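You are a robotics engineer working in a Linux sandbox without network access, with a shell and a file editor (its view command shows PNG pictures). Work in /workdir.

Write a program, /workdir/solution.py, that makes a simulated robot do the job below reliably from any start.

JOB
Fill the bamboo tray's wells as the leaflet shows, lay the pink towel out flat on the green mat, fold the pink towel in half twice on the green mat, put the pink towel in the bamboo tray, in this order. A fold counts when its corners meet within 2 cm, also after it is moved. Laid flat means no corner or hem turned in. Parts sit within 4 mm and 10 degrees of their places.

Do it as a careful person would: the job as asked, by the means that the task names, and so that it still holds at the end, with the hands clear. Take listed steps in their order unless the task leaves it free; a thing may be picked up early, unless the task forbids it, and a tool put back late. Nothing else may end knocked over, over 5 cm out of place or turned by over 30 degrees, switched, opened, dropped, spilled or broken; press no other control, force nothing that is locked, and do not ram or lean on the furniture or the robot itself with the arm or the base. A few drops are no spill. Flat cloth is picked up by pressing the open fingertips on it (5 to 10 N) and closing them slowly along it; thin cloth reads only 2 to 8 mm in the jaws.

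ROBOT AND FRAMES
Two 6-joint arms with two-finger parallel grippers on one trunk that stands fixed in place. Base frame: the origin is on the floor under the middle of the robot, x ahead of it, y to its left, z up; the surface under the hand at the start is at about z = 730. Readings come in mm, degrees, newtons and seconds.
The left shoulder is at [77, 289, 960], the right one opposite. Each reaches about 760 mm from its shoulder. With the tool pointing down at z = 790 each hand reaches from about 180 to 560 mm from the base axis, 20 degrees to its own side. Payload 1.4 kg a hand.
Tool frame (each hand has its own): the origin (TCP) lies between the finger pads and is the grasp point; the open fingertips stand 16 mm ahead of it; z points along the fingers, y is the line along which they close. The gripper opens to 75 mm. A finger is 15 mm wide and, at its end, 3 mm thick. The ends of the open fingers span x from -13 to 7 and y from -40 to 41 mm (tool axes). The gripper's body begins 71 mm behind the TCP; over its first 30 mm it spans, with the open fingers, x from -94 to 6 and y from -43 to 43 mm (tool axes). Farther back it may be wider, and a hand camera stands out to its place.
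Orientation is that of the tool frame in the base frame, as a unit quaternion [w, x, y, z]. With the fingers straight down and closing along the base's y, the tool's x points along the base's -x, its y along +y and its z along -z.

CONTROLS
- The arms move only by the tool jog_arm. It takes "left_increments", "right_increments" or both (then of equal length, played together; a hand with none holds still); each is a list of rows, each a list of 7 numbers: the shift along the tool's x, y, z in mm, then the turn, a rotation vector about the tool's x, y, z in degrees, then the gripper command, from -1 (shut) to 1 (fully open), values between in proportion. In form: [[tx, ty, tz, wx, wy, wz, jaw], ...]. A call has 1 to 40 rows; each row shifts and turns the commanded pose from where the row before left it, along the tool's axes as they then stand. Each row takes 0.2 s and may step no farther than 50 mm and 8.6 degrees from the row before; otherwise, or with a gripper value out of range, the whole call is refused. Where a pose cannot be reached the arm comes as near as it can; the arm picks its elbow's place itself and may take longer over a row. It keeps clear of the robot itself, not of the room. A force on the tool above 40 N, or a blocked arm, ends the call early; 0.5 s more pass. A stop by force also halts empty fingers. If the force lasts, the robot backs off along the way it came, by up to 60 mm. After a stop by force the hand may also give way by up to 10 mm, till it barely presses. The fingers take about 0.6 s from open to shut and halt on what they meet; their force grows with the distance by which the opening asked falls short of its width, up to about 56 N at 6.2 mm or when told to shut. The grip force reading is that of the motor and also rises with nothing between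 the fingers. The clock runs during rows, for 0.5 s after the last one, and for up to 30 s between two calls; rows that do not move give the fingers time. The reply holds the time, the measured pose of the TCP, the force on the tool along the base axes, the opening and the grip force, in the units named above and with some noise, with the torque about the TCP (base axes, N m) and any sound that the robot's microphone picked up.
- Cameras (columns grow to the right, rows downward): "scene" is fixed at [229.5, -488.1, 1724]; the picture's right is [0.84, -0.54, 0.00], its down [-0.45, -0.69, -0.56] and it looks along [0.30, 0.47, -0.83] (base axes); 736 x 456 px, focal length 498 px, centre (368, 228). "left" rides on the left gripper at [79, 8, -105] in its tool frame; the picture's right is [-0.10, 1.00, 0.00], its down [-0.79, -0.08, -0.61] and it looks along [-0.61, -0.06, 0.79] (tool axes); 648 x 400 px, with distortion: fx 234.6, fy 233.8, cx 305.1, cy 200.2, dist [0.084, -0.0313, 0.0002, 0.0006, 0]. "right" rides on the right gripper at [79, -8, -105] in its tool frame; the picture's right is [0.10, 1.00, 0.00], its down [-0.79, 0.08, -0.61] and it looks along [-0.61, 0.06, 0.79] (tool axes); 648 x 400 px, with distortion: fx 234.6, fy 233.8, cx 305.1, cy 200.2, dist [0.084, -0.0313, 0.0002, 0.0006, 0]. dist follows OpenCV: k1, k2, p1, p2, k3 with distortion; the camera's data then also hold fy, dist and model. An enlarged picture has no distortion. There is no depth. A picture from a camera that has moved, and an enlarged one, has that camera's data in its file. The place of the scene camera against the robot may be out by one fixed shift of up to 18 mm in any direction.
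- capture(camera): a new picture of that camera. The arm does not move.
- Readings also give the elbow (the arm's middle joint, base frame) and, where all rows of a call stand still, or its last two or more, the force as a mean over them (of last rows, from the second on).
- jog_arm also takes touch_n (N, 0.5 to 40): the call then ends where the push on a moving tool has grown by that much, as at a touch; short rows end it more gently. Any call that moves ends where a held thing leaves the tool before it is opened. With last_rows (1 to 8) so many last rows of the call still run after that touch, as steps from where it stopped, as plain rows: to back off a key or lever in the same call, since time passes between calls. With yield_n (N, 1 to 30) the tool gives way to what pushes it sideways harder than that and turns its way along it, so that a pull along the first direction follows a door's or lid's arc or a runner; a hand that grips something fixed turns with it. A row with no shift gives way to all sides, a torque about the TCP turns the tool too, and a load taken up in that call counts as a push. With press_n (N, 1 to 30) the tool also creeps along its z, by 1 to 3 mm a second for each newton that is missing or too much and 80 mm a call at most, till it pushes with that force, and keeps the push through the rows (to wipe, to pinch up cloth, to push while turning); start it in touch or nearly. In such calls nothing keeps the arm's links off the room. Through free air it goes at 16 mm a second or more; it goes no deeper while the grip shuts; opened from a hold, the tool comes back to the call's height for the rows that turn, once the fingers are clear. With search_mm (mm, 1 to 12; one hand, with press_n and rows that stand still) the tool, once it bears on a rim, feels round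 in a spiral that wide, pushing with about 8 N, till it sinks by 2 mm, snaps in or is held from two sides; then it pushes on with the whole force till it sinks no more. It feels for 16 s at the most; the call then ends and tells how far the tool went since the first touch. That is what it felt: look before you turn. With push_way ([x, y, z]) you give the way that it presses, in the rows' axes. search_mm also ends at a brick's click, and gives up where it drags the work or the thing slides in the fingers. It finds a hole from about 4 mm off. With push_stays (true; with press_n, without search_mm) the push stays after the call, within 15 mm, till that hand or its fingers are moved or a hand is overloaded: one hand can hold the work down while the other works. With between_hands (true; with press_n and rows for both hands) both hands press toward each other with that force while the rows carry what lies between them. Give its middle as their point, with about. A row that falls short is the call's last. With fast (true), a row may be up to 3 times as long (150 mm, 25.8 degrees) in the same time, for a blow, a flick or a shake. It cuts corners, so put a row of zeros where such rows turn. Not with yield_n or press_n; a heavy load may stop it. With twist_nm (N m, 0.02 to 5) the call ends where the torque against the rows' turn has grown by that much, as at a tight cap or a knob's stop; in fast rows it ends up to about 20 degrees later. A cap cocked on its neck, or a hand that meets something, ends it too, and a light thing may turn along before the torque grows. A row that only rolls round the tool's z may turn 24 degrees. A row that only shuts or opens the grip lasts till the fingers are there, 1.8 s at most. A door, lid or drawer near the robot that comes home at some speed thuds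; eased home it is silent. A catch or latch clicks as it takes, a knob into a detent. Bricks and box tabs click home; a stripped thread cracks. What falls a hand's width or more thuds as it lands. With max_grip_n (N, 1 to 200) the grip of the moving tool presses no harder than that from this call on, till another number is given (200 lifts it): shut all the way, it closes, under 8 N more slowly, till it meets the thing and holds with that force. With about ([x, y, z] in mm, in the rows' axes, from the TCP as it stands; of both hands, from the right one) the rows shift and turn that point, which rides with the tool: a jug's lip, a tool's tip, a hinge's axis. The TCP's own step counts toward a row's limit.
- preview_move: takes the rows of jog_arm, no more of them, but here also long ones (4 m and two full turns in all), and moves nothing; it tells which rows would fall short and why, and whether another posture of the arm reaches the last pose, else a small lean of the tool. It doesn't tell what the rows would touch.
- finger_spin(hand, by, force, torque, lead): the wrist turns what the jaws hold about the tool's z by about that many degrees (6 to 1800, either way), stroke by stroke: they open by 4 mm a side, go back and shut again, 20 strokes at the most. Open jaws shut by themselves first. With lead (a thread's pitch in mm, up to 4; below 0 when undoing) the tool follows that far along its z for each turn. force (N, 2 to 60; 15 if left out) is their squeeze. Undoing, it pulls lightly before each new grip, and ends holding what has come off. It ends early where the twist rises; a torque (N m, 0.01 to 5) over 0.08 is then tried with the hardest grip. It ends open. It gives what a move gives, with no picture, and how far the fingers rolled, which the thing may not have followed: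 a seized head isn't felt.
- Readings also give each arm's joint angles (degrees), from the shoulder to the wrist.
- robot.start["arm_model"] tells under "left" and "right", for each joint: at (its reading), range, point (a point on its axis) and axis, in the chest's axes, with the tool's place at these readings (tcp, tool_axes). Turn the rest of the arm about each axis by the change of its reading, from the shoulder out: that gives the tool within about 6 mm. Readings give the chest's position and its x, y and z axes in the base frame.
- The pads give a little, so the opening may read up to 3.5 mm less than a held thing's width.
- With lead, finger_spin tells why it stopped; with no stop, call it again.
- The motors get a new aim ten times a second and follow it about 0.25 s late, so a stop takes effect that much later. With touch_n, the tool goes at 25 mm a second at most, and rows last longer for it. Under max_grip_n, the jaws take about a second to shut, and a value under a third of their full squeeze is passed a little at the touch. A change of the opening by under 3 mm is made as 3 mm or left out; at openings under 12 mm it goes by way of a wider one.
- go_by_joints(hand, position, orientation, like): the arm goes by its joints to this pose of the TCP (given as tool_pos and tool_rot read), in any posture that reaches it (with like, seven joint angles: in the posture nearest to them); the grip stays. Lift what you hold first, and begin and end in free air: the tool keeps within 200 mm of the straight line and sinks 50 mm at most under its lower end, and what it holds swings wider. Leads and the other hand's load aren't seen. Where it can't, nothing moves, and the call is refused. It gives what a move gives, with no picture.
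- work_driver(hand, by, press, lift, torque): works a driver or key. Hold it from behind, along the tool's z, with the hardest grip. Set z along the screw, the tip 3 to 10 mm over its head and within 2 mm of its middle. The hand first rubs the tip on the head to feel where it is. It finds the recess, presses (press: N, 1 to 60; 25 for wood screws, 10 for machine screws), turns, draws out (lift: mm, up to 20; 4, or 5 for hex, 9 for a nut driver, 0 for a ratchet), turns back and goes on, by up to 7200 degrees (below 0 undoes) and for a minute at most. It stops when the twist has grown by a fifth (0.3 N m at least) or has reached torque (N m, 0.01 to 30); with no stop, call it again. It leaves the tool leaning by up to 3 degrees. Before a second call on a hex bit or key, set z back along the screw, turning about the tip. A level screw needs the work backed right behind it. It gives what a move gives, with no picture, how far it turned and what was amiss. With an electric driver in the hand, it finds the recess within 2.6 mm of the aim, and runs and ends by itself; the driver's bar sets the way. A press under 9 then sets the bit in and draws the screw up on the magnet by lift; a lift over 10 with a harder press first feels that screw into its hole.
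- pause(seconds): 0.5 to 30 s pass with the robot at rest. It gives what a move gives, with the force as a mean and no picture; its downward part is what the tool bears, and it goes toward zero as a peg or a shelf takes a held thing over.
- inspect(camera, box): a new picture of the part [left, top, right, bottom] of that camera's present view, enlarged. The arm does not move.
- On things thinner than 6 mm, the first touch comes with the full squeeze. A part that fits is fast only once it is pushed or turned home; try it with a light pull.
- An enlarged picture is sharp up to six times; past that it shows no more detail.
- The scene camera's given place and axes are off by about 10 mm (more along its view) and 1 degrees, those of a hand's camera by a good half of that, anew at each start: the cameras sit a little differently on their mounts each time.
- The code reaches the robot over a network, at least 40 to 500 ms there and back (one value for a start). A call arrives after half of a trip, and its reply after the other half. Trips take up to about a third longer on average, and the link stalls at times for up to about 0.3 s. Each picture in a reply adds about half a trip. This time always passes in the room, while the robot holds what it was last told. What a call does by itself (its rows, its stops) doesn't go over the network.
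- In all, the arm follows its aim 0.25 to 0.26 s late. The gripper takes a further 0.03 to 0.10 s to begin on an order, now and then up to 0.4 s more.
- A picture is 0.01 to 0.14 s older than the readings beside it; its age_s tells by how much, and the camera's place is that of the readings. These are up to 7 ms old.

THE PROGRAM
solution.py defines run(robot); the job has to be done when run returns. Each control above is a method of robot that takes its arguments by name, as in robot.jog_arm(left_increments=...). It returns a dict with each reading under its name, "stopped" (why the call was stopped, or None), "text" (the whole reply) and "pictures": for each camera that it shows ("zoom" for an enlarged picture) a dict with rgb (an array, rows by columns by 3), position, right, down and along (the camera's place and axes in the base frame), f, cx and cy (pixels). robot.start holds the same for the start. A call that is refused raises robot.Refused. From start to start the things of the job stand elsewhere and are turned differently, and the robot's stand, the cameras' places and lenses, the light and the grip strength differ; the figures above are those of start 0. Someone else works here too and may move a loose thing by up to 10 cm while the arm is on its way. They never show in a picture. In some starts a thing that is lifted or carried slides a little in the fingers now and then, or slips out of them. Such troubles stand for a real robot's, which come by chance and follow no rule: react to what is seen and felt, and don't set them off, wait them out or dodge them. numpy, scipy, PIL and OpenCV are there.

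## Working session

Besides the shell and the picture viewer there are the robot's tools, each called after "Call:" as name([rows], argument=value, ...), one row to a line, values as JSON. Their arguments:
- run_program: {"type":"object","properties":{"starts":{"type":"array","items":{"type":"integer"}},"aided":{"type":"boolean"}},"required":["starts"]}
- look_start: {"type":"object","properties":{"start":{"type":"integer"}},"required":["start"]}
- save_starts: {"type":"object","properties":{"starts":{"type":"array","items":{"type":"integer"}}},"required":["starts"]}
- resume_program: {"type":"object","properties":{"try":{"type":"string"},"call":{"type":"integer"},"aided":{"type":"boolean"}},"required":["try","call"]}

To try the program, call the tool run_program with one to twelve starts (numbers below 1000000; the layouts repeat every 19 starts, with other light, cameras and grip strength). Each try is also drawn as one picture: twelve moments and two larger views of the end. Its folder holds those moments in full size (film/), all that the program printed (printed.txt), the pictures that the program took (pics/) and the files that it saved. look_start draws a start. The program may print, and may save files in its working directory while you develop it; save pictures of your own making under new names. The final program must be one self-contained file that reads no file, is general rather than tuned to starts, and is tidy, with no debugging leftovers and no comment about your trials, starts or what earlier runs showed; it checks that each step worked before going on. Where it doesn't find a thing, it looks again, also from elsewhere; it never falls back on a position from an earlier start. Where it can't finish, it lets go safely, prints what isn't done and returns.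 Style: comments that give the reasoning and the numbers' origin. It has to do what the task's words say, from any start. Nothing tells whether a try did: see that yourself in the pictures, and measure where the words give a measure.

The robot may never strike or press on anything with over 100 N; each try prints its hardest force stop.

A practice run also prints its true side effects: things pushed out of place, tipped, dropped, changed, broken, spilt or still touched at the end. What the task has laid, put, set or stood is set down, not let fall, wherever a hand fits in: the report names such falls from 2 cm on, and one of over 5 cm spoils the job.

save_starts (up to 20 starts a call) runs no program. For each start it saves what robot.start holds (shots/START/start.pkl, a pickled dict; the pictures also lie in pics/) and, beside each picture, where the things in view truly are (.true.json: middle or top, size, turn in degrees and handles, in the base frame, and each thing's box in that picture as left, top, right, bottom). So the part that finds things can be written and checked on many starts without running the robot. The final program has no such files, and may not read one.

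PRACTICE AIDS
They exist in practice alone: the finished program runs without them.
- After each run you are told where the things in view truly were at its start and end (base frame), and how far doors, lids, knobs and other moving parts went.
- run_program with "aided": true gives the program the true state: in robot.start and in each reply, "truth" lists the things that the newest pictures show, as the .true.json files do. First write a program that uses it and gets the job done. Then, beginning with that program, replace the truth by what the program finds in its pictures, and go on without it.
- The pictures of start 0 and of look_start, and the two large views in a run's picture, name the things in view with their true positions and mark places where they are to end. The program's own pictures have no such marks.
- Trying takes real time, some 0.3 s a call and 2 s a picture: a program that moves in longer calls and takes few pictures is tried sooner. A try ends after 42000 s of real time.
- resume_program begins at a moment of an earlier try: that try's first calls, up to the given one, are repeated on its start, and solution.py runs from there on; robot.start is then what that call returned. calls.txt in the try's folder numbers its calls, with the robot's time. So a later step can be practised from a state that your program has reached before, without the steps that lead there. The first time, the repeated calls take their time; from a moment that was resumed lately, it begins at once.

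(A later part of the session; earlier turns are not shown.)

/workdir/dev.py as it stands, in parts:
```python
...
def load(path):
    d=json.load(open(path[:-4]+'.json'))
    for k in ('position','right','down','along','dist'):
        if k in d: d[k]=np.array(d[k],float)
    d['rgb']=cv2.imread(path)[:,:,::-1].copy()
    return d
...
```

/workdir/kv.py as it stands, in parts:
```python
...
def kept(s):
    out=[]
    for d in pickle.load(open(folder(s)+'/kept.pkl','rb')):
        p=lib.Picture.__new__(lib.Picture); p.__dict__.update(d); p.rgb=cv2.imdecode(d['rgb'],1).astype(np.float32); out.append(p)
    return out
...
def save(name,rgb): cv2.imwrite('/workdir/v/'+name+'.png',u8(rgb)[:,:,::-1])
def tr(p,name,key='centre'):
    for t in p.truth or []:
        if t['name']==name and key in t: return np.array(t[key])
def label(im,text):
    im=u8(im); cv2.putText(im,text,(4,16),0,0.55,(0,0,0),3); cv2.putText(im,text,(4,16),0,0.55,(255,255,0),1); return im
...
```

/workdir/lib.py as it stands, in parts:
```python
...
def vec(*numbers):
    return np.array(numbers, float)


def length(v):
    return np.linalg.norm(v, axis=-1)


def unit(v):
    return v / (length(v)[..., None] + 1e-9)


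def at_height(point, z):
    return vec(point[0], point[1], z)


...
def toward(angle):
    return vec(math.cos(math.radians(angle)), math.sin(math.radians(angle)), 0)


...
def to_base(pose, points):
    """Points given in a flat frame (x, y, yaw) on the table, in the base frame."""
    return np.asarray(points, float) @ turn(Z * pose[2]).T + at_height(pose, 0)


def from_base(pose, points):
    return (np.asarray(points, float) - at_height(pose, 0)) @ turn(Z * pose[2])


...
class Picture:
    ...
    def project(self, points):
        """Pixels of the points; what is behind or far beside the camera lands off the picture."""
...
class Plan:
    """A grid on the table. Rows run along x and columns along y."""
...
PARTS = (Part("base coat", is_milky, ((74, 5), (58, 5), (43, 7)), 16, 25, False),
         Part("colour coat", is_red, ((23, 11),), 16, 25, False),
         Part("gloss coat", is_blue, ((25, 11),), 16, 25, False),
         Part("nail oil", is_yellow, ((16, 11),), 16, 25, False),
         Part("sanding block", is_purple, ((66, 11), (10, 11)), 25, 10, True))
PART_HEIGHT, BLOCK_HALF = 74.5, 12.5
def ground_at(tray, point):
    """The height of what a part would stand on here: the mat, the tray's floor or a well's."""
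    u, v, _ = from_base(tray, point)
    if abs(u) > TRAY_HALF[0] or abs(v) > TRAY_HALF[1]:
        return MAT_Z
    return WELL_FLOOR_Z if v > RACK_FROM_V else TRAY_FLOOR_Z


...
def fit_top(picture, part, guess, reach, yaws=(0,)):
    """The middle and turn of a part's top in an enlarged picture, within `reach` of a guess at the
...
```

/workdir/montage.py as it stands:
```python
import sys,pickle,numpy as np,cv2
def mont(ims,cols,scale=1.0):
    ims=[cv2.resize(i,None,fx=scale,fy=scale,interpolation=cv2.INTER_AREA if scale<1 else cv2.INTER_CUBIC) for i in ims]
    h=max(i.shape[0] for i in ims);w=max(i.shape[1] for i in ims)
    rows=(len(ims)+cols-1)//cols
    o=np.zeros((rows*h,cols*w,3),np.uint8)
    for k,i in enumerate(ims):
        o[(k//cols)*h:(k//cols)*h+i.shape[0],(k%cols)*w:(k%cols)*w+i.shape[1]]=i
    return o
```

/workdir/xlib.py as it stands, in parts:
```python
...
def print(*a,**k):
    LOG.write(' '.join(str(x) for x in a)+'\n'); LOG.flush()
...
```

```bash
cd /workdir && ./lg 038_start28 'plan|HELD|sight|top |seated|SPOT|centre' 190 | head -70
```

```text
#22 25s SPOTERR [([-3, 2], 0.83), ([-2, 2], 0.49), ([-1, 0], 0.63), ([-4, 0], 0.74), ([8, -4], 0.5)]
#24 29s SPOTERR [([3, 0], 0.91), ([-2, 0], 0.36), ([1, -2], 0.65), ([-4, -2], 0.61), ([2, -2], 0.55)]
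#24 29s plan base coat right 14.9 5.0 0
#26 33s sight base coat [-2. -4.  0.] 0.7 [60 45 13]
#26 33s SPOTERR [([2, -4], 0.65)]
#27 33s top [-2.5  4.1 74.5] -135.2 0.7343165
#29 35s centre [51 40  5] [-0.3 -1.8 -0.1]
#33 39s HELD gripped w 15.7 [ 4.2 -0.  67.3] F [0.0, 0.6, -0.2] true centre-model [-1.6 -0.9 -0.9] tilt 1
#38 45s HELD hover w 15.6 [-0.2 -4.3 29.2] F [-5.3, -1.0, -0.6] true centre-model [-2.4 -0.3 -1.6] tilt 1
#39 47s HELD over 8 w 15.6 [ 0.7 -1.2 22.6] F [-0.3, 0.8, 0.0]
#41 48s HELD over 5 w 15.6 [ 1.2 -1.4 19.8] F [-1.6, 0.1, -0.8]
#42 49s HELD over 2.5 w 15.6 [-0.6 -0.3 20.2] F [0.4, 0.4, -0.8]
#43 51s HELD over -4 w 15.6 [ 0.  -0.4 13.7] F [1.2, -0.3, 0.3]
#44 53s HELD pressed w 15.6 [ 0.1 -1.4  4.4] F [-0.3, 0.5, 1.1]
#49 57s seated? [0.7 0.2 0. ] 1.1003946
#51 61s SPOTERR [([-1, 0], 1.0), ([-2, 0], 0.56), ([-1, 0], 0.62), ([-2, 0], 0.75), ([4, -2], 0.51)]
#51 61s plan colour coat right -0.1 5.0 0
#53 63s sight colour coat [0. 0. 0.] 0.4 [49 50  7]
#53 63s SPOTERR [([-2, 0], 0.37)]
#54 63s top [-10.8  -0.1  74.5] -135.2 0.67594814
#54 63s plan colour coat right -0.1 5.0 0
#56 66s sight colour coat [12.  0.  0.] 0.4 [50 48  6]
#56 66s SPOTERR [([0, 0], 0.43)]
#57 66s top [-12.9   0.5  74.5] -135.2 0.6920966
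#59 68s centre [45 44  1] [-0.4 -1.5 -0.8]
#62 71s HELD gripped w 14.9 [ 1.9  0.  66.2] F [-1.8, -0.2, -0.7] true centre-model [-13.2  -0.6   1.1] tilt 1
#67 78s HELD hover w 14.9 [-1.2 -3.4 29.8] F [-4.9, -0.1, -1.3] true centre-model [-14.3  -0.7   0.9] tilt 1
#68 79s HELD over 8 w 14.9 [-0.4 -2.  22. ] F [2.4, 0.3, -0.8]
#70 81s HELD over 5 w 14.9 [ 1.3  0.7 23.1] F [0.2, -0.4, -0.8]
#71 82s HELD over 2.5 w 14.9 [ 0.7 -1.6 18.9] F [3.2, -0.4, -0.8]
#72 83s HELD over -4 w 14.9 [ 0.2 -2.1 16.1] F [-4.3, 0.1, 5.4]
#73 86s HELD pressed w 14.9 [-0.2 -1.9 16.5] F [1.8, -0.2, 5.9]
#75 102s HELD searched w 14.9 [-0.3 -1.3 15.4] F [3.2, 0.2, 8.6] true centre-model [-15.4  -1.7  -1.3] tilt 1
#79 105s HELD hover w 14.9 [ 1.9  0.4 30.7] F [-6.0, -0.7, -0.2] true centre-model [-14.7  -0.6  -0. ] tilt 1
#80 107s HELD over 8 w 14.9 [ 2.  -0.7 22.8] F [1.2, -0.3, 0.4]
#82 108s HELD over 5 w 14.9 [ 2.3 -0.7 21. ] F [-1.0, 0.0, -0.8]
#83 110s HELD over 2.5 w 14.9 [ 0.9 -0.8 18.9] F [-3.7, -0.6, -0.6]
#84 111s HELD over -4 w 14.9 [ 0.8 -1.4 15.2] F [0.9, -0.7, 10.5]
#85 113s HELD pressed w 14.9 [ 0.4 -0.9 16.6] F [-0.7, -0.4, 2.3]
#87 130s HELD searched w 14.9 [-1.  -1.2 15.1] F [-1.9, -0.8, 6.6] true centre-model [-15.4  -1.5  -1.7] tilt 0
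#95 144s SPOTERR [([-1, -1], 1.0), ([-1, -1], 0.47), ([-1, 0], 0.62), ([-2, 0], 0.77), ([8, -4], 0.48)]
#97 149s SPOTERR [([-1, 0], 1.0), ([-1, -1], 0.35), ([3, -2], 0.66), ([-2, -2], 0.61), ([2, -2], 0.54)]
#97 149s plan colour coat right -0.1 5.0 0
#99 153s sight colour coat [0. 0. 0.] 0.4 [52 47  4]
#99 153s SPOTERR [([-1, -1], 0.38)]
#100 153s top [-12.1   0.5  74.5] -135.1 0.6748151
#100 153s plan colour coat right -0.1 5.0 0
#102 155s sight colour coat [12.  0.  0.] 0.4 [52 47  6]
#102 155s SPOTERR [([-1, -1], 0.4)]
#103 155s top [-11.9   2.3  74.5] -135.3 0.6874318
#105 158s centre [43 44  6] [-1.6 -1.  -0.7]
#108 161s HELD gripped w 15.0 [ 1.7 -0.  65.8] F [-2.0, -0.3, -0.2] true centre-model [-12.5  -1.    1. ] tilt 1
#113 167s HELD hover w 15.0 [-2.4 -3.5 30.9] F [-5.3, -0.1, -0.5] true centre-model [-14.4  -0.9   0.9] tilt 1
#114 169s HELD over 8 w 15.0 [-0.3 -0.8 22.9] F [0.2, -0.1, -0.2]
#116 170s HELD over 5 w 15.0 [ 0.1  1.3 23. ] F [-5.7, -0.2, -0.7]
#117 171s HELD over 2.5 w 14.9 [ 0.2  0.6 21.3] F [0.6, -0.9, -0.2]
#118 173s HELD over -4 w 14.8 [ 1.1 -3.7 15.9] F [3.3, -0.8, 10.5]
#119 175s HELD pressed w 14.8 [ 1.1 -3.6 16. ] F [-1.3, 0.2, 5.8]
#121 192s HELD searched w 14.8 [ 0.6 -3.7 15.4] F [-4.7, 0.1, 6.0] true centre-model [-14.8  -0.9  -1.5] tilt 0
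#125 195s HELD hover w 14.8 [ 1.1 -0.1 30.8] F [-4.4, -0.3, -0.6] true centre-model [-15.2  -0.4   0. ] tilt 1
#126 197s HELD over 8 w 14.8 [ 0.1 -1.5 22.3] F [-1.8, -0.5, 0.6]
#128 198s HELD over 5 w 14.8 [ 0.3  1.2 21. ] F [2.4, -0.6, -0.9]
#129 199s HELD over 2.5 w 14.8 [-0.7 -2.3 18.3] F [1.7, -0.6, -0.4]
#130 200s HELD over -4 w 14.8 [ 0.4 -2.6 15.2] F [-3.7, -0.1, 6.9]
#131 202s HELD pressed w 14.8 [-0.1 -2.3 15.9] F [1.8, -0.2, 7.2]
#133 219s HELD searched w 14.9 [-0.4 -2.1 15.1] F [3.1, 0.5, 9.8] true centre-model [-14.3  -0.7  -1.6] tilt 1
#141 233s SPOTERR [([0, 0], 1.0), ([-3, 1], 0.44), ([-1, 0], 0.63), ([-2, 0], 0.76), ([8, -4], 0.48)]
#143 237s SPOTERR [([0, 0], 1.0), ([-1, -1], 0.32), ([3, -2], 0.67), ([0, -2], 0.63), ([4, -4], 0.54)]
#143 237s plan colour coat right -0.1 5.0 0
#145 241s sight colour coat [0. 0. 0.] 0.4 [52 48  5]
```

```bash
cd /workdir && ./lg 038_start15 'plan|HELD (gr|pr|se|ho)|seated' 190 | head -50
```

```text
#24 25s plan base coat right -0.5 5.0 0
#33 36s HELD gripped w 15.6 [ 3.7 -0.  66.9] F [0.7, 0.5, 0.1] true centre-model [-0.8  0.4  0.1] tilt 0
#38 42s HELD hover w 15.6 [ 0.5  1.3 31.6] F [-6.2, 0.7, 0.1] true centre-model [-0.7 -0.  -0.4] tilt 0
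#44 50s HELD pressed w 15.6 [-0.5 -0.4  4.1] F [-2.8, -0.8, 0.2]
#49 54s seated? [-0.2  0.5  0. ] 1.0288895
#51 58s plan colour coat right -0.5 5.0 0
#59 66s HELD gripped w 15.6 [ 5.5  0.  67.3] F [-2.4, 0.1, 1.0] true centre-model [-0.6  0.8  0.1] tilt 1
#64 72s HELD hover w 15.6 [ 0.1 -1.2 31.6] F [-6.0, 0.1, -1.9] true centre-model [-0.2  0.6  0.7] tilt 0
#70 79s HELD pressed w 15.6 [-0.4  1.4  7.1] F [-1.3, 0.0, 1.0]
#75 83s seated? [0.7 0.9 0. ] 1.0386205
#77 87s plan gloss coat right -0.5 5.0 0
#84 94s HELD gripped w 16.0 [ 3.5 -0.  66.1] F [-2.0, -0.1, 0.2] true centre-model [-1.6 -1.2 -0.9] tilt 1
#89 100s HELD hover w 15.6 [ 1.9 -2.2 31.5] F [-5.9, -0.1, -0.6] true centre-model [-2.2  0.5  0.7] tilt 1
#95 108s HELD pressed w 15.6 [ 0.3  1.4 17. ] F [-5.4, 0.1, 2.9]
#97 125s HELD searched w 15.6 [ 0.3  1.2 16. ] F [-6.2, 0.6, 6.4] true centre-model [-3.  -0.2 -1.7] tilt 1
#101 128s HELD hover w 15.6 [ 0.2 -0.4 27.3] F [-1.5, -0.1, -1.9] true centre-model [-2.3  0.7  0.5] tilt 1
#107 136s HELD pressed w 15.6 [-0.3  2.1 17. ] F [0.6, 0.1, 3.0]
#109 153s HELD searched w 15.6 [-1.   1.7 15.1] F [-5.2, 0.4, 8.4] true centre-model [-3.6 -0.5 -2.5] tilt 2
#119 172s plan gloss coat right -0.6 5.0 0
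#127 181s HELD gripped w 15.6 [ 3.4  0.  66.4] F [-0.6, -0.5, 0.4] true centre-model [-0.1  0.5  0. ] tilt 1
#132 188s HELD hover w 15.6 [ 0.6 -2.8 30.9] F [-5.7, 0.7, -0.8] true centre-model [-0.7  1.1  1. ] tilt 1
#138 196s HELD pressed w 15.6 [-0.6 -0.4  2.1] F [-6.3, 1.0, 0.1]
#143 199s seated? [0.8 1.1 0. ] 1.1142747
#145 203s plan nail oil right -15.4 5.0 0
#152 211s HELD gripped w 15.6 [ 2.6  0.  65.7] F [-2.3, 0.0, 1.5] true centre-model [-1.3  0.8  0.1] tilt 0
#157 216s HELD hover w 15.6 [ 0.5 -0.4 29.1] F [-6.0, 1.0, -0.9] true centre-model [-1.3  0.4  0.2] tilt 0
#163 224s HELD pressed w 15.6 [-0.2 -0.4  3.8] F [-4.0, 0.6, -0.2]
#168 228s seated? [1.4 1.3 0. ] 0.8879627
#170 231s plan sanding block right -0.5 5.0 0.0
#177 239s HELD gripped w 20.7 [ 1.   0.  67.1] F [0.6, -1.4, 0.1] true centre-model [-0.6  1.1 -1. ] tilt 0
#182 246s HELD hover w 20.7 [-1.6 -1.6 30.3] F [-6.3, 0.8, -0.8] true centre-model [-1.7  0.1 -0.6] tilt 0
#188 254s HELD pressed w 20.7 [-0.9 -2.   1.1] F [2.3, -0.5, 0.8]
#193 258s seated? [-0.1  1.9  0. ] 0.5742346
```

```bash
cd /workdir && cat kv.py && cat t10.py | head -30 && python - <<'E'
import pickle
K=pickle.load(open('runs/038_start28/kept.pkl','rb'))
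print([(i,k['tag'],k['n']) for i,k in enumerate(K)][:45])
E
```

```text
"""kept.pkl viewer: kv.py run [sel] [cols] [width]; sel = tag names or indices (comma list, a:b ranges)"""
import sys,pickle,glob,numpy as np,cv2
import lib
from montage import mont
def folder(s):
    g=sorted(glob.glob('/workdir/runs/*'+s)) if not s[0].isdigit() or '_' not in s else sorted(glob.glob('/workdir/runs/'+s))
    return g[-1]
def kept(s):
    out=[]
    for d in pickle.load(open(folder(s)+'/kept.pkl','rb')):
        p=lib.Picture.__new__(lib.Picture); p.__dict__.update(d); p.rgb=cv2.imdecode(d['rgb'],1).astype(np.float32); out.append(p)
    return out
def u8(a): return np.ascontiguousarray(np.clip(a,0,255).astype(np.uint8))
def save(name,rgb): cv2.imwrite('/workdir/v/'+name+'.png',u8(rgb)[:,:,::-1])
def tr(p,name,key='centre'):
    for t in p.truth or []:
        if t['name']==name and key in t: return np.array(t[key])
def label(im,text):
    im=u8(im); cv2.putText(im,text,(4,16),0,0.55,(0,0,0),3); cv2.putText(im,text,(4,16),0,0.55,(255,255,0),1); return im
def select(K,sel):
    idx=[]
    for s in sel.split(','):
        if ':' in s: idx+=list(range(len(K)))[slice(*[int(x) if x else None for x in s.split(':')])]
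        elif s.lstrip('-').isdigit(): idx.append(int(s)%len(K))
        else: idx+=[i for i,p in enumerate(K) if p.tag.startswith(s)]
    return sorted(set(idx))
if __name__=='__main__':
    K=kept(sys.argv[1])
    if len(sys.argv)<3: print(' '.join(f'{i}:{p.tag}#{p.n}' for i,p in enumerate(K))); sys.exit()
    idx=select(K,sys.argv[2]); cols=int(sys.argv[3]) if len(sys.argv)>3 else 3; w=int(sys.argv[4]) if len(sys.argv)>4 else 500
    save('a',mont([label(cv2.resize(K[i].rgb,None,fx=w/K[i].rgb.shape[1],fy=w/K[i].rgb.shape[1],interpolation=cv2.INTER_AREA),f'{i} {K[i].tag} #{K[i].n}') for i in idx],cols))
from kv import *
from lib import *
np.set_printoptions(suppress=True,precision=0,linewidth=200)
def mkrig(run,n):
    st=pickle.load(open(folder(run)+'/states.pkl','rb'))[n]
    rig=Rig.__new__(Rig); rig.calibration=Calibration.__new__(Calibration); rig.calibration.__dict__.update(st.pop('cal')); rig.__dict__.update(st); return rig
if __name__=='__main__':
    rig=mkrig('010_start13',42); print(rig.leaflet)
    for p in (vec(470,10,1000),vec(400,10,900),vec(260,10,770),vec(220,10,742)):
        for a in range(-30,60,15):
            pose=tip_pose(p,leaning(attitude(0,20),p-ARM_BASE['right'],a)); print(p,a,rig.joints_for('right',*pose),round(rig.room('right',*pose)))
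[(0, 'survey', 20), (1, 'survey', 20), (2, 'survey', 20), (3, 'survey', 20), (4, 'survey', 20), (5, 'survey', 20), (6, 'survey', 20), (7, 'survey', 20), (8, 'look', 22), (9, 'look', 24), (10, 'look', 26), (11, 'close', 27), (12, 'look', 29), (13, 'held', 33), (14, 'look', 37), (15, 'held', 38), (16, 'look', 41), (17, 'look', 48), (18, 'close', 49), (19, 'look', 51), (20, 'look', 53), (21, 'close', 54), (22, 'look', 56), (23, 'close', 57), (24, 'look', 59), (25, 'held', 62), (26, 'look', 66), (27, 'held', 67), (28, 'look', 70), (29, 'held', 75), (30, 'look', 78), (31, 'held', 79), (32, 'look', 82), (33, 'held', 87), (34, 'look', 95), (35, 'look', 97), (36, 'look', 99), (37, 'close', 100), (38, 'look', 102), (39, 'close', 103), (40, 'look', 105), (41, 'held', 108), (42, 'look', 112), (43, 'held', 113), (44, 'look', 116)]
```

```bash
cd /workdir && python kv.py 038_start28 11,20,21,23,24,25,27,37,39 3 420
```

```text
(no output)
```

View /workdir/v/a.png

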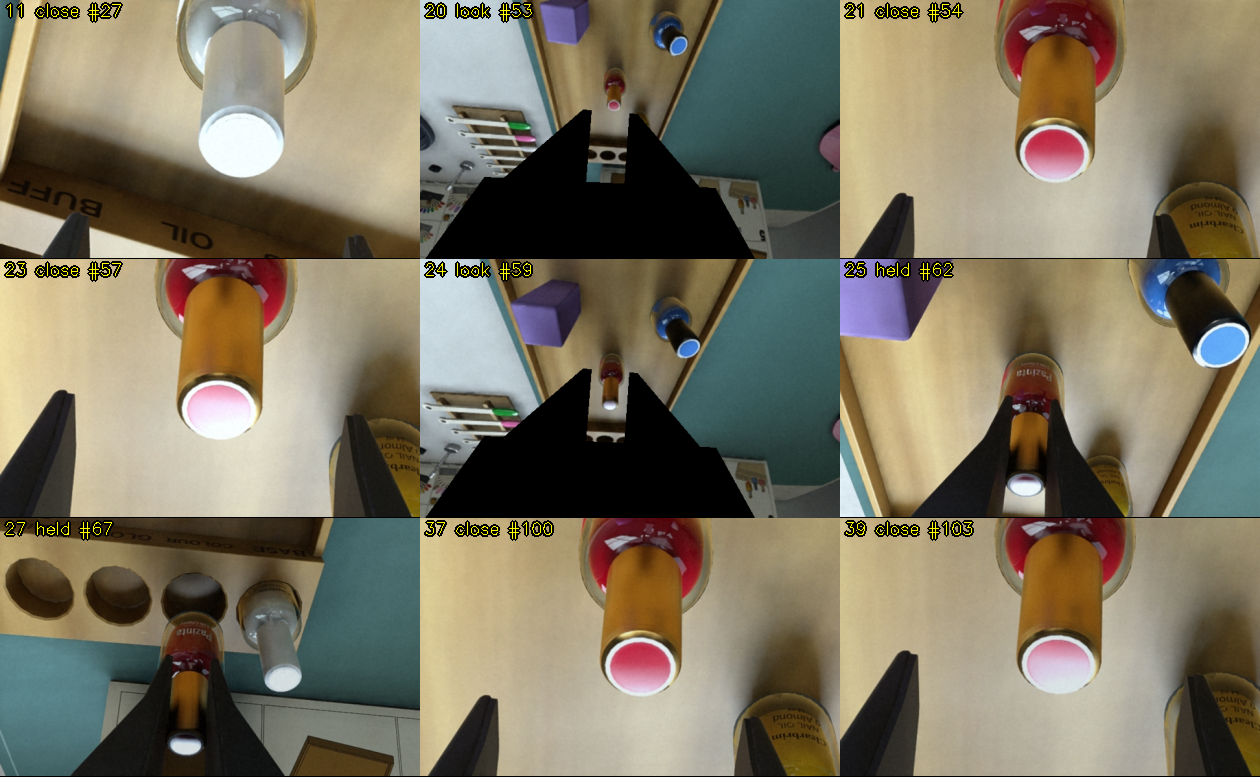

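```bash
cd /workdir && cat > t23.py <<'E'
from kv import *
from lib import *
import lib,sys
np.set_printoptions(suppress=True,precision=1,linewidth=200)
NAMES=['base coat bottle','colour coat bottle','gloss coat bottle','nail oil bottle','sanding block']
def cases():
    out=[]
    for f in sorted(glob.glob('runs/03[578]_*')+glob.glob('runs/039_*')+glob.glob('runs/04*')):
        try: K=kept(f.split('/')[1])
        except Exception as e: continue
        for i,p in enumerate(K):
            if p.tag!='close' or not p.truth: continue
            T=[t for t in p.truth if t['name']=='bamboo tray' and 'centre' in t]
            if not T: continue
            tp=vec(*T[0]['centre'][:2],T[0]['yaw']); tray=p.state[39:42]
            best=None
            for k,n in enumerate(NAMES):
                c=tr(p,n)
                if c is None: continue
                top=to_base(tray,from_base(tp,c)); top[2]=ground_at(tray,top)+PART_HEIGHT
                d=length((p.project(top)-p.size/2)/p.size)
                if best is None or d<best[0]: best=(d,k,top)
            if best and best[0]<0.3: out.append((f[5:],i,p,best[1],best[2],tray))
    return out
if __name__=='__main__':
    C=cases(); rng=np.random.default_rng(0); E={}
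    for f,i,p,k,top,tray in C:
        g=top+np.r_[rng.uniform(-4,4,2),0]
        t,yaw,c=fit_top(p,PARTS[k],g,12,tray[2]+np.arange(-45,45,5 if k==4 else 90))
        away=unit((top-p.place)*(1,1,0)); e=(t-top)@away,(t-top)@np.cross(Z,away)
        E.setdefault(k,[]).append((*e,c))
        if length(t-top)>2.5 or c<0.5: print(f,i,k,np.array(e),round(c,2))
    for k,e in sorted(E.items()): e=np.array(e); print(k,len(e),'median',np.median(e,0),'sd',e.std(0),'minc',e[:,2].min().round(2))
E
python t23.py
```

```text
035_start13 27 0 [ 2.7 -3.1] 0.53
035_start13 32 0 [ 1.7 -2.8] 0.54
035_start13 37 0 [ 2.4 -3.2] 0.53
035_start13 42 0 [ 1.9 -2.9] 0.53
035_start28 26 1 [-4.8  3.6] 0.59
035_start28 28 1 [ 0.6 -3.8] 0.86
035_start28 37 1 [-5.   3.8] 0.61
035_start28 39 1 [-11.2  -3.4] 0.64
035_start28 62 2 [-13.4   0.2] 1.0
035_start28 71 2 [-13.2   0.4] 1.0
035_start28 82 2 [-13.3   0.3] 0.94
035_start28 93 2 [-13.2   0.1] 0.99
035_start28 102 2 [-10.6   3.3] 0.87
035_start28 113 2 [-13.2   0.8] 0.98
035_start28 124 2 [-13.1   0.6] 0.99
035_start28 143 2 [-11.7  -1.7] 0.95
035_start28 145 2 [-12.8   2.8] 0.97
035_start8 41 2 [14.6  2.5] 0.48
035_start8 48 2 [-3.9 17.4] 0.39
035_start8 50 2 [5.9 7.3] 0.83
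035_start8 54 2 [ 7.5 -7.6] 0.08
035_start8 57 2 [-10.7  17.2] 0.08
035_start8 60 2 [-5.2 17.5] 0.47
038_start28 39 1 [-12.6   2. ] 0.67
038_start28 53 1 [-12.4   0.2] 0.67
038_start28 69 1 [-12.2   0.8] 0.67
038_start6 51 4 [-7.4  0.7] 0.61
038_start6 58 4 [10.2 13.1] 0.67
0 22 median [-0.2  0.4  1. ] sd [1.3 1.4 0.2] minc 0.53
1 26 median [-0.2  0.7  0.8] sd [4.5 1.5 0.2] minc 0.59
2 30 median [-0.5  0.6  1. ] sd [7.2 5.5 0.3] minc 0.08
3 7 median [-1.1  0.5  1. ] sd [0.7 0.4 0.1] minc 0.87
4 9 median [-0.5  0.1  0.6] sd [4.2 4.1 0. ] minc 0.58
```

```bash
cd /workdir && cat > t24.py <<'E'
from t23 import *
def fit_top2(picture, part, guess, reach, yaws=(0,)):
    best = (guess, yaws[0], 0.0)
    for step, span in ((0.8, reach), (0.15, 0.9)):
        plan = Plan(best[0][:2] - span - 24, best[0][:2] + span + 24, step / 2)
        view = cv2.GaussianBlur(plan.view(picture, guess[2]), (0, 0), max(0.25 / plan.cell, 1.2))
        view = np.log(view + 25)
        shifts = np.arange(-span, span + 0.01, step)
        middles = best[0][:2] + np.stack(np.meshgrid(shifts, shifts), -1).reshape(-1, 1, 2)
        best = (*best[:2], -1.0)
        for yaw, radius in itertools.product(yaws, [BLOCK_HALF] if part.square else np.arange(5.6, 8.3, max(step / 2, 0.2))):
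            if part.square:
                out = np.repeat([toward(yaw + 90 * k) for k in range(4)], 10, 0)
                rim = radius * out + np.cross(Z, out) * np.tile(np.linspace(-10, 10, 10), 4)[:, None]
            else:
                out = np.array([toward(a) for a in range(0, 360, 9)])
                rim = radius * out
            def stepof(way):
                cells = [((middles + (rim + side * step * way)[:, :2] - plan.low) / plan.cell).astype(np.float32) for side in (0.75, -0.75)]
                outer, inner = (cv2.remap(view, c[..., 1], c[..., 0], cv2.INTER_LINEAR) for c in cells)
                return (outer-inner).reshape(-1, 8, 5, 3)
            across=length(stepof(out).mean(2)); along=length(stepof(np.cross(Z,out))).mean(2)
            score = np.sqrt(np.maximum(across-KK*along,0)).mean(1)
            if score.max() > best[2]:
                best = (at_height(middles[score.argmax(), 0], guess[2]), yaw, score.max())
        if step > 0.5:
            contrast = best[2]
            yaws = best[1] + np.arange(-3, 3.1, 0.5) if part.square else yaws
    return best[0], best[1], contrast
C=cases()
for KK in (0,1,2):
    rng=np.random.default_rng(0); E={}; print('KK',KK)
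    for f,i,p,k,top,tray in C:
        g=top+np.r_[rng.uniform(-4,4,2),0]
        t,yaw,c=fit_top2(p,PARTS[k],g,12,tray[2]+np.arange(-45,45,5 if k==4 else 90))
        away=unit((top-p.place)*(1,1,0)); e=(t-top)@away,(t-top)@np.cross(Z,away)
        E.setdefault(k,[]).append((*e,c))
        if length(t-top)>2.5 or c<0.4: print(f,i,k,np.array(e),round(c,2),end='; ')
    print()
    for k,e in sorted(E.items()): e=np.array(e); print(k,len(e),'median',np.median(e,0),'minc',np.sort(e[:,2])[:4].round(2).tolist())
E
python t24.py
```

```text
KK 0
035_start13 27 0 [-15.4   4.8] 0.52; 035_start13 32 0 [-10.6  -4.4] 0.46; 035_start13 37 0 [-10.3  -4.4] 0.46; 035_start13 42 0 [-10.3  -4.4] 0.47; 035_start28 26 1 [-6.   3.4] 0.52; 035_start28 28 1 [ 0.2 -3.9] 0.79; 035_start28 37 1 [-6.3  3.6] 0.52; 035_start28 39 1 [-0.4 -3.2] 0.64; 035_start28 143 2 [ 2.7 -1.6] 0.86; 035_start28 145 2 [1.9 2.9] 0.9; 035_start8 41 2 [16.4 10.1] 0.44; 035_start8 48 2 [-4.6 16.6] 0.43; 035_start8 50 2 [6.1 8. ] 0.69; 035_start8 54 2 [-16.9  -3.8] 0.07; 035_start8 57 2 [-14.2   9.7] 0.12; 035_start8 60 2 [-5.1 17.4] 0.48; 038_start6 51 4 [-7.4  0.7] 0.61; 038_start6 58 4 [10.2 13.1] 0.67; 
0 22 median [-0.6  0.4  0.8] minc [0.46, 0.46, 0.47, 0.52]
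1 26 median [-0.   0.4  0.8] minc [0.52, 0.52, 0.64, 0.71]
2 30 median [0.6 0.6 0.9] minc [0.07, 0.12, 0.43, 0.44]
3 7 median [-0.4  0.5  1. ] minc [0.84, 0.93, 0.95, 0.96]
4 9 median [-0.5  0.1  0.6] minc [0.58, 0.61, 0.64, 0.64]
KK 1
035_start13 27 0 [-13.3  -1.9] 0.35; 035_start13 32 0 [ 1.9 -3.5] 0.31; 035_start13 37 0 [-13.2  -2.7] 0.35; 035_start13 42 0 [-13.6  -2.6] 0.35; 035_start28 26 1 [-6.3  3.5] 0.35; 035_start28 28 1 [ 0.2 -3.9] 0.6; 035_start28 37 1 [-5.9  3.7] 0.37; 035_start28 143 2 [ 2.7 -1.6] 0.81; 035_start28 145 2 [1.9 2.9] 0.86; 035_start8 41 2 [16.4 10.1] 0.24; 035_start8 48 2 [-16.9   3.4] 0.26; 035_start8 50 2 [6.  8.1] 0.51; 035_start8 54 2 [ 7.5 -7.6] 0.04; 035_start8 57 2 [-12.9  13.5] 0.09; 035_start8 60 2 [-16.9   3.3] 0.32; 038_start6 51 4 [-7.4  0.7] 0.55; 
0 22 median [-0.4  0.4  0.8] minc [0.31, 0.35, 0.35, 0.35]
1 26 median [0.2 0.5 0.8] minc [0.35, 0.37, 0.47, 0.6]
2 30 median [0.7 0.5 0.8] minc [0.04, 0.09, 0.24, 0.26]
3 7 median [-0.4  0.6  0.9] minc [0.8, 0.9, 0.91, 0.92]
4 9 median [-0.5  0.1  0.6] minc [0.55, 0.55, 0.62, 0.63]
KK 2
035_start13 27 0 [-14.5  -2.5] 0.26; 035_start13 32 0 [ 1.8 -3.5] 0.24; 035_start13 37 0 [-12.4  -2.6] 0.25; 035_start13 42 0 [ 2.2 -3.4] 0.25; 035_start28 26 1 [-7.6  3.1] 0.23; 035_start28 28 1 [ 0.1 -4. ] 0.45; 035_start28 37 1 [-7.2  3.5] 0.26; 035_start28 41 2 [0.8 2.4] 0.95; 035_start28 143 2 [ 2.8 -1.6] 0.74; 035_start28 145 2 [1.9 2.9] 0.8; 035_start8 41 2 [16.4 10.1] 0.18; 035_start8 48 2 [-4.6 16.4] 0.19; 035_start8 50 2 [4.2 8.1] 0.41; 035_start8 54 2 [-2.9 -0.3] 0.02; 035_start8 57 2 [-12.8  13.9] 0.07; 035_start8 60 2 [-16.7   3.3] 0.22; 
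0 22 median [-0.4  0.4  0.7] minc [0.24, 0.25, 0.25, 0.26]
1 26 median [0.2 0.4 0.7] minc [0.23, 0.26, 0.4, 0.45]
2 30 median [0.7 0.6 0.8] minc [0.02, 0.07, 0.18, 0.19]
3 7 median [-0.4  0.6  0.9] minc [0.75, 0.82, 0.86, 0.89]
4 9 median [-0.5  0.1  0.6] minc [0.52, 0.53, 0.6, 0.61]
```

```bash
cd /workdir && python - <<'E'
from kv import *
sel=[('035_start13',27),('035_start13',32),('035_start28',26),('035_start28',143),('035_start8',41),('035_start8',50),('038_start6',51),('038_start6',58)]
ims=[]
cache={}
for r,i in sel:
    K=cache.setdefault(r,None) or kept(r); cache[r]=K
    ims.append(label(cv2.resize(K[i].rgb,None,fx=330/K[i].rgb.shape[1],fy=330/K[i].rgb.shape[1],interpolation=cv2.INTER_AREA),f'{r} {i}'))
save('a',mont(ims,4))
E
./lg 038_start6 'plan|sight|top |seated' | tail -12
```

```text
#74 93s plan gloss coat right 0.5 30.0 0
#76 96s sight gloss coat [ 2. -2.  0.] 0.6 [24 48 28]
#77 96s top [-3.2  2.3 74.5] -134.5 1.0811839
#97 122s seated? [-0.1 -0.2  0. ] 1.096681
#99 126s plan nail oil right -14.6 30.0 0
#101 129s sight nail oil [0. 2. 0.] 0.7 [20 54 40]
#102 129s top [ 2.5 -0.5 74.5] -134.5 1.0850934
#122 154s seated? [-0.4  0.5  0. ] 0.95184267
#124 158s plan sanding block right 0.5 30.0 0.0
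#126 160s sight sanding block [6. 4. 0.] 0.7 [49 57 14]
#127 160s top [-11.6  -0.8  74.5] -90.0 0.58449054
#148 188s seated? [0.4 1.2 0. ] 0.7002797
```

View /workdir/v/a.png

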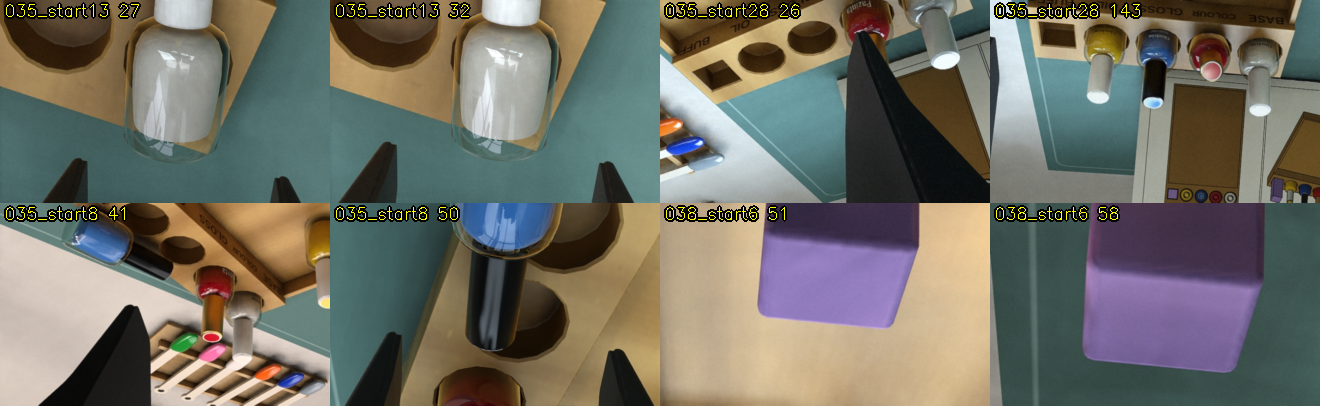

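```bash
cd /workdir && ./lg 038_start6 'HELD' | tail -8; cat > t25.py <<'E'
from t23 import *
C=[c for c in cases() if c[3]==4]; ims=[]
for f,i,p,k,top,tray in C:
    plan=Plan(top[:2]-30,top[:2]+30,0.25); im=u8(plan.view(p,top[2]))
    cv2.rectangle(im,(70,70),(170,170),(255,255,0),1); ims.append(label(im,f'{f} {i}'))
save('a',mont(ims,5))
E
python t25.py
```

```text
#117 149s HELD pressed w 15.4 [-0.7 -1.7 -2.5] F [-1.6, -0.3, 11.5]
#132 167s HELD gripped w 20.4 [34.   0.  57.1] F [-0.8, -0.5, 2.0] true centre-model [-1.4 -0.2 -0.3] tilt 1
#137 174s HELD hover w 20.4 [-0.4  0.2 30.3] F [-7.5, 1.1, -0.2] true centre-model [-1.4  0.3  1.2] tilt 0
#138 176s HELD over 8 w 20.4 [ 0.  -5.6 20.3] F [6.4, -0.8, -0.5]
#140 178s HELD over 5 w 20.4 [-1.3 -1.8 21.8] F [-2.5, 1.1, -0.4]
#141 179s HELD over 2.5 w 20.4 [ 0.9 -2.1 16.5] F [-0.7, 0.7, -1.2]
#142 181s HELD over -4 w 20.4 [-0.  -0.9 13.6] F [5.8, -2.0, 0.2]
#143 183s HELD pressed w 20.4 [-0.4 -0.1 -1.4] F [1.8, -0.7, 7.9]
```

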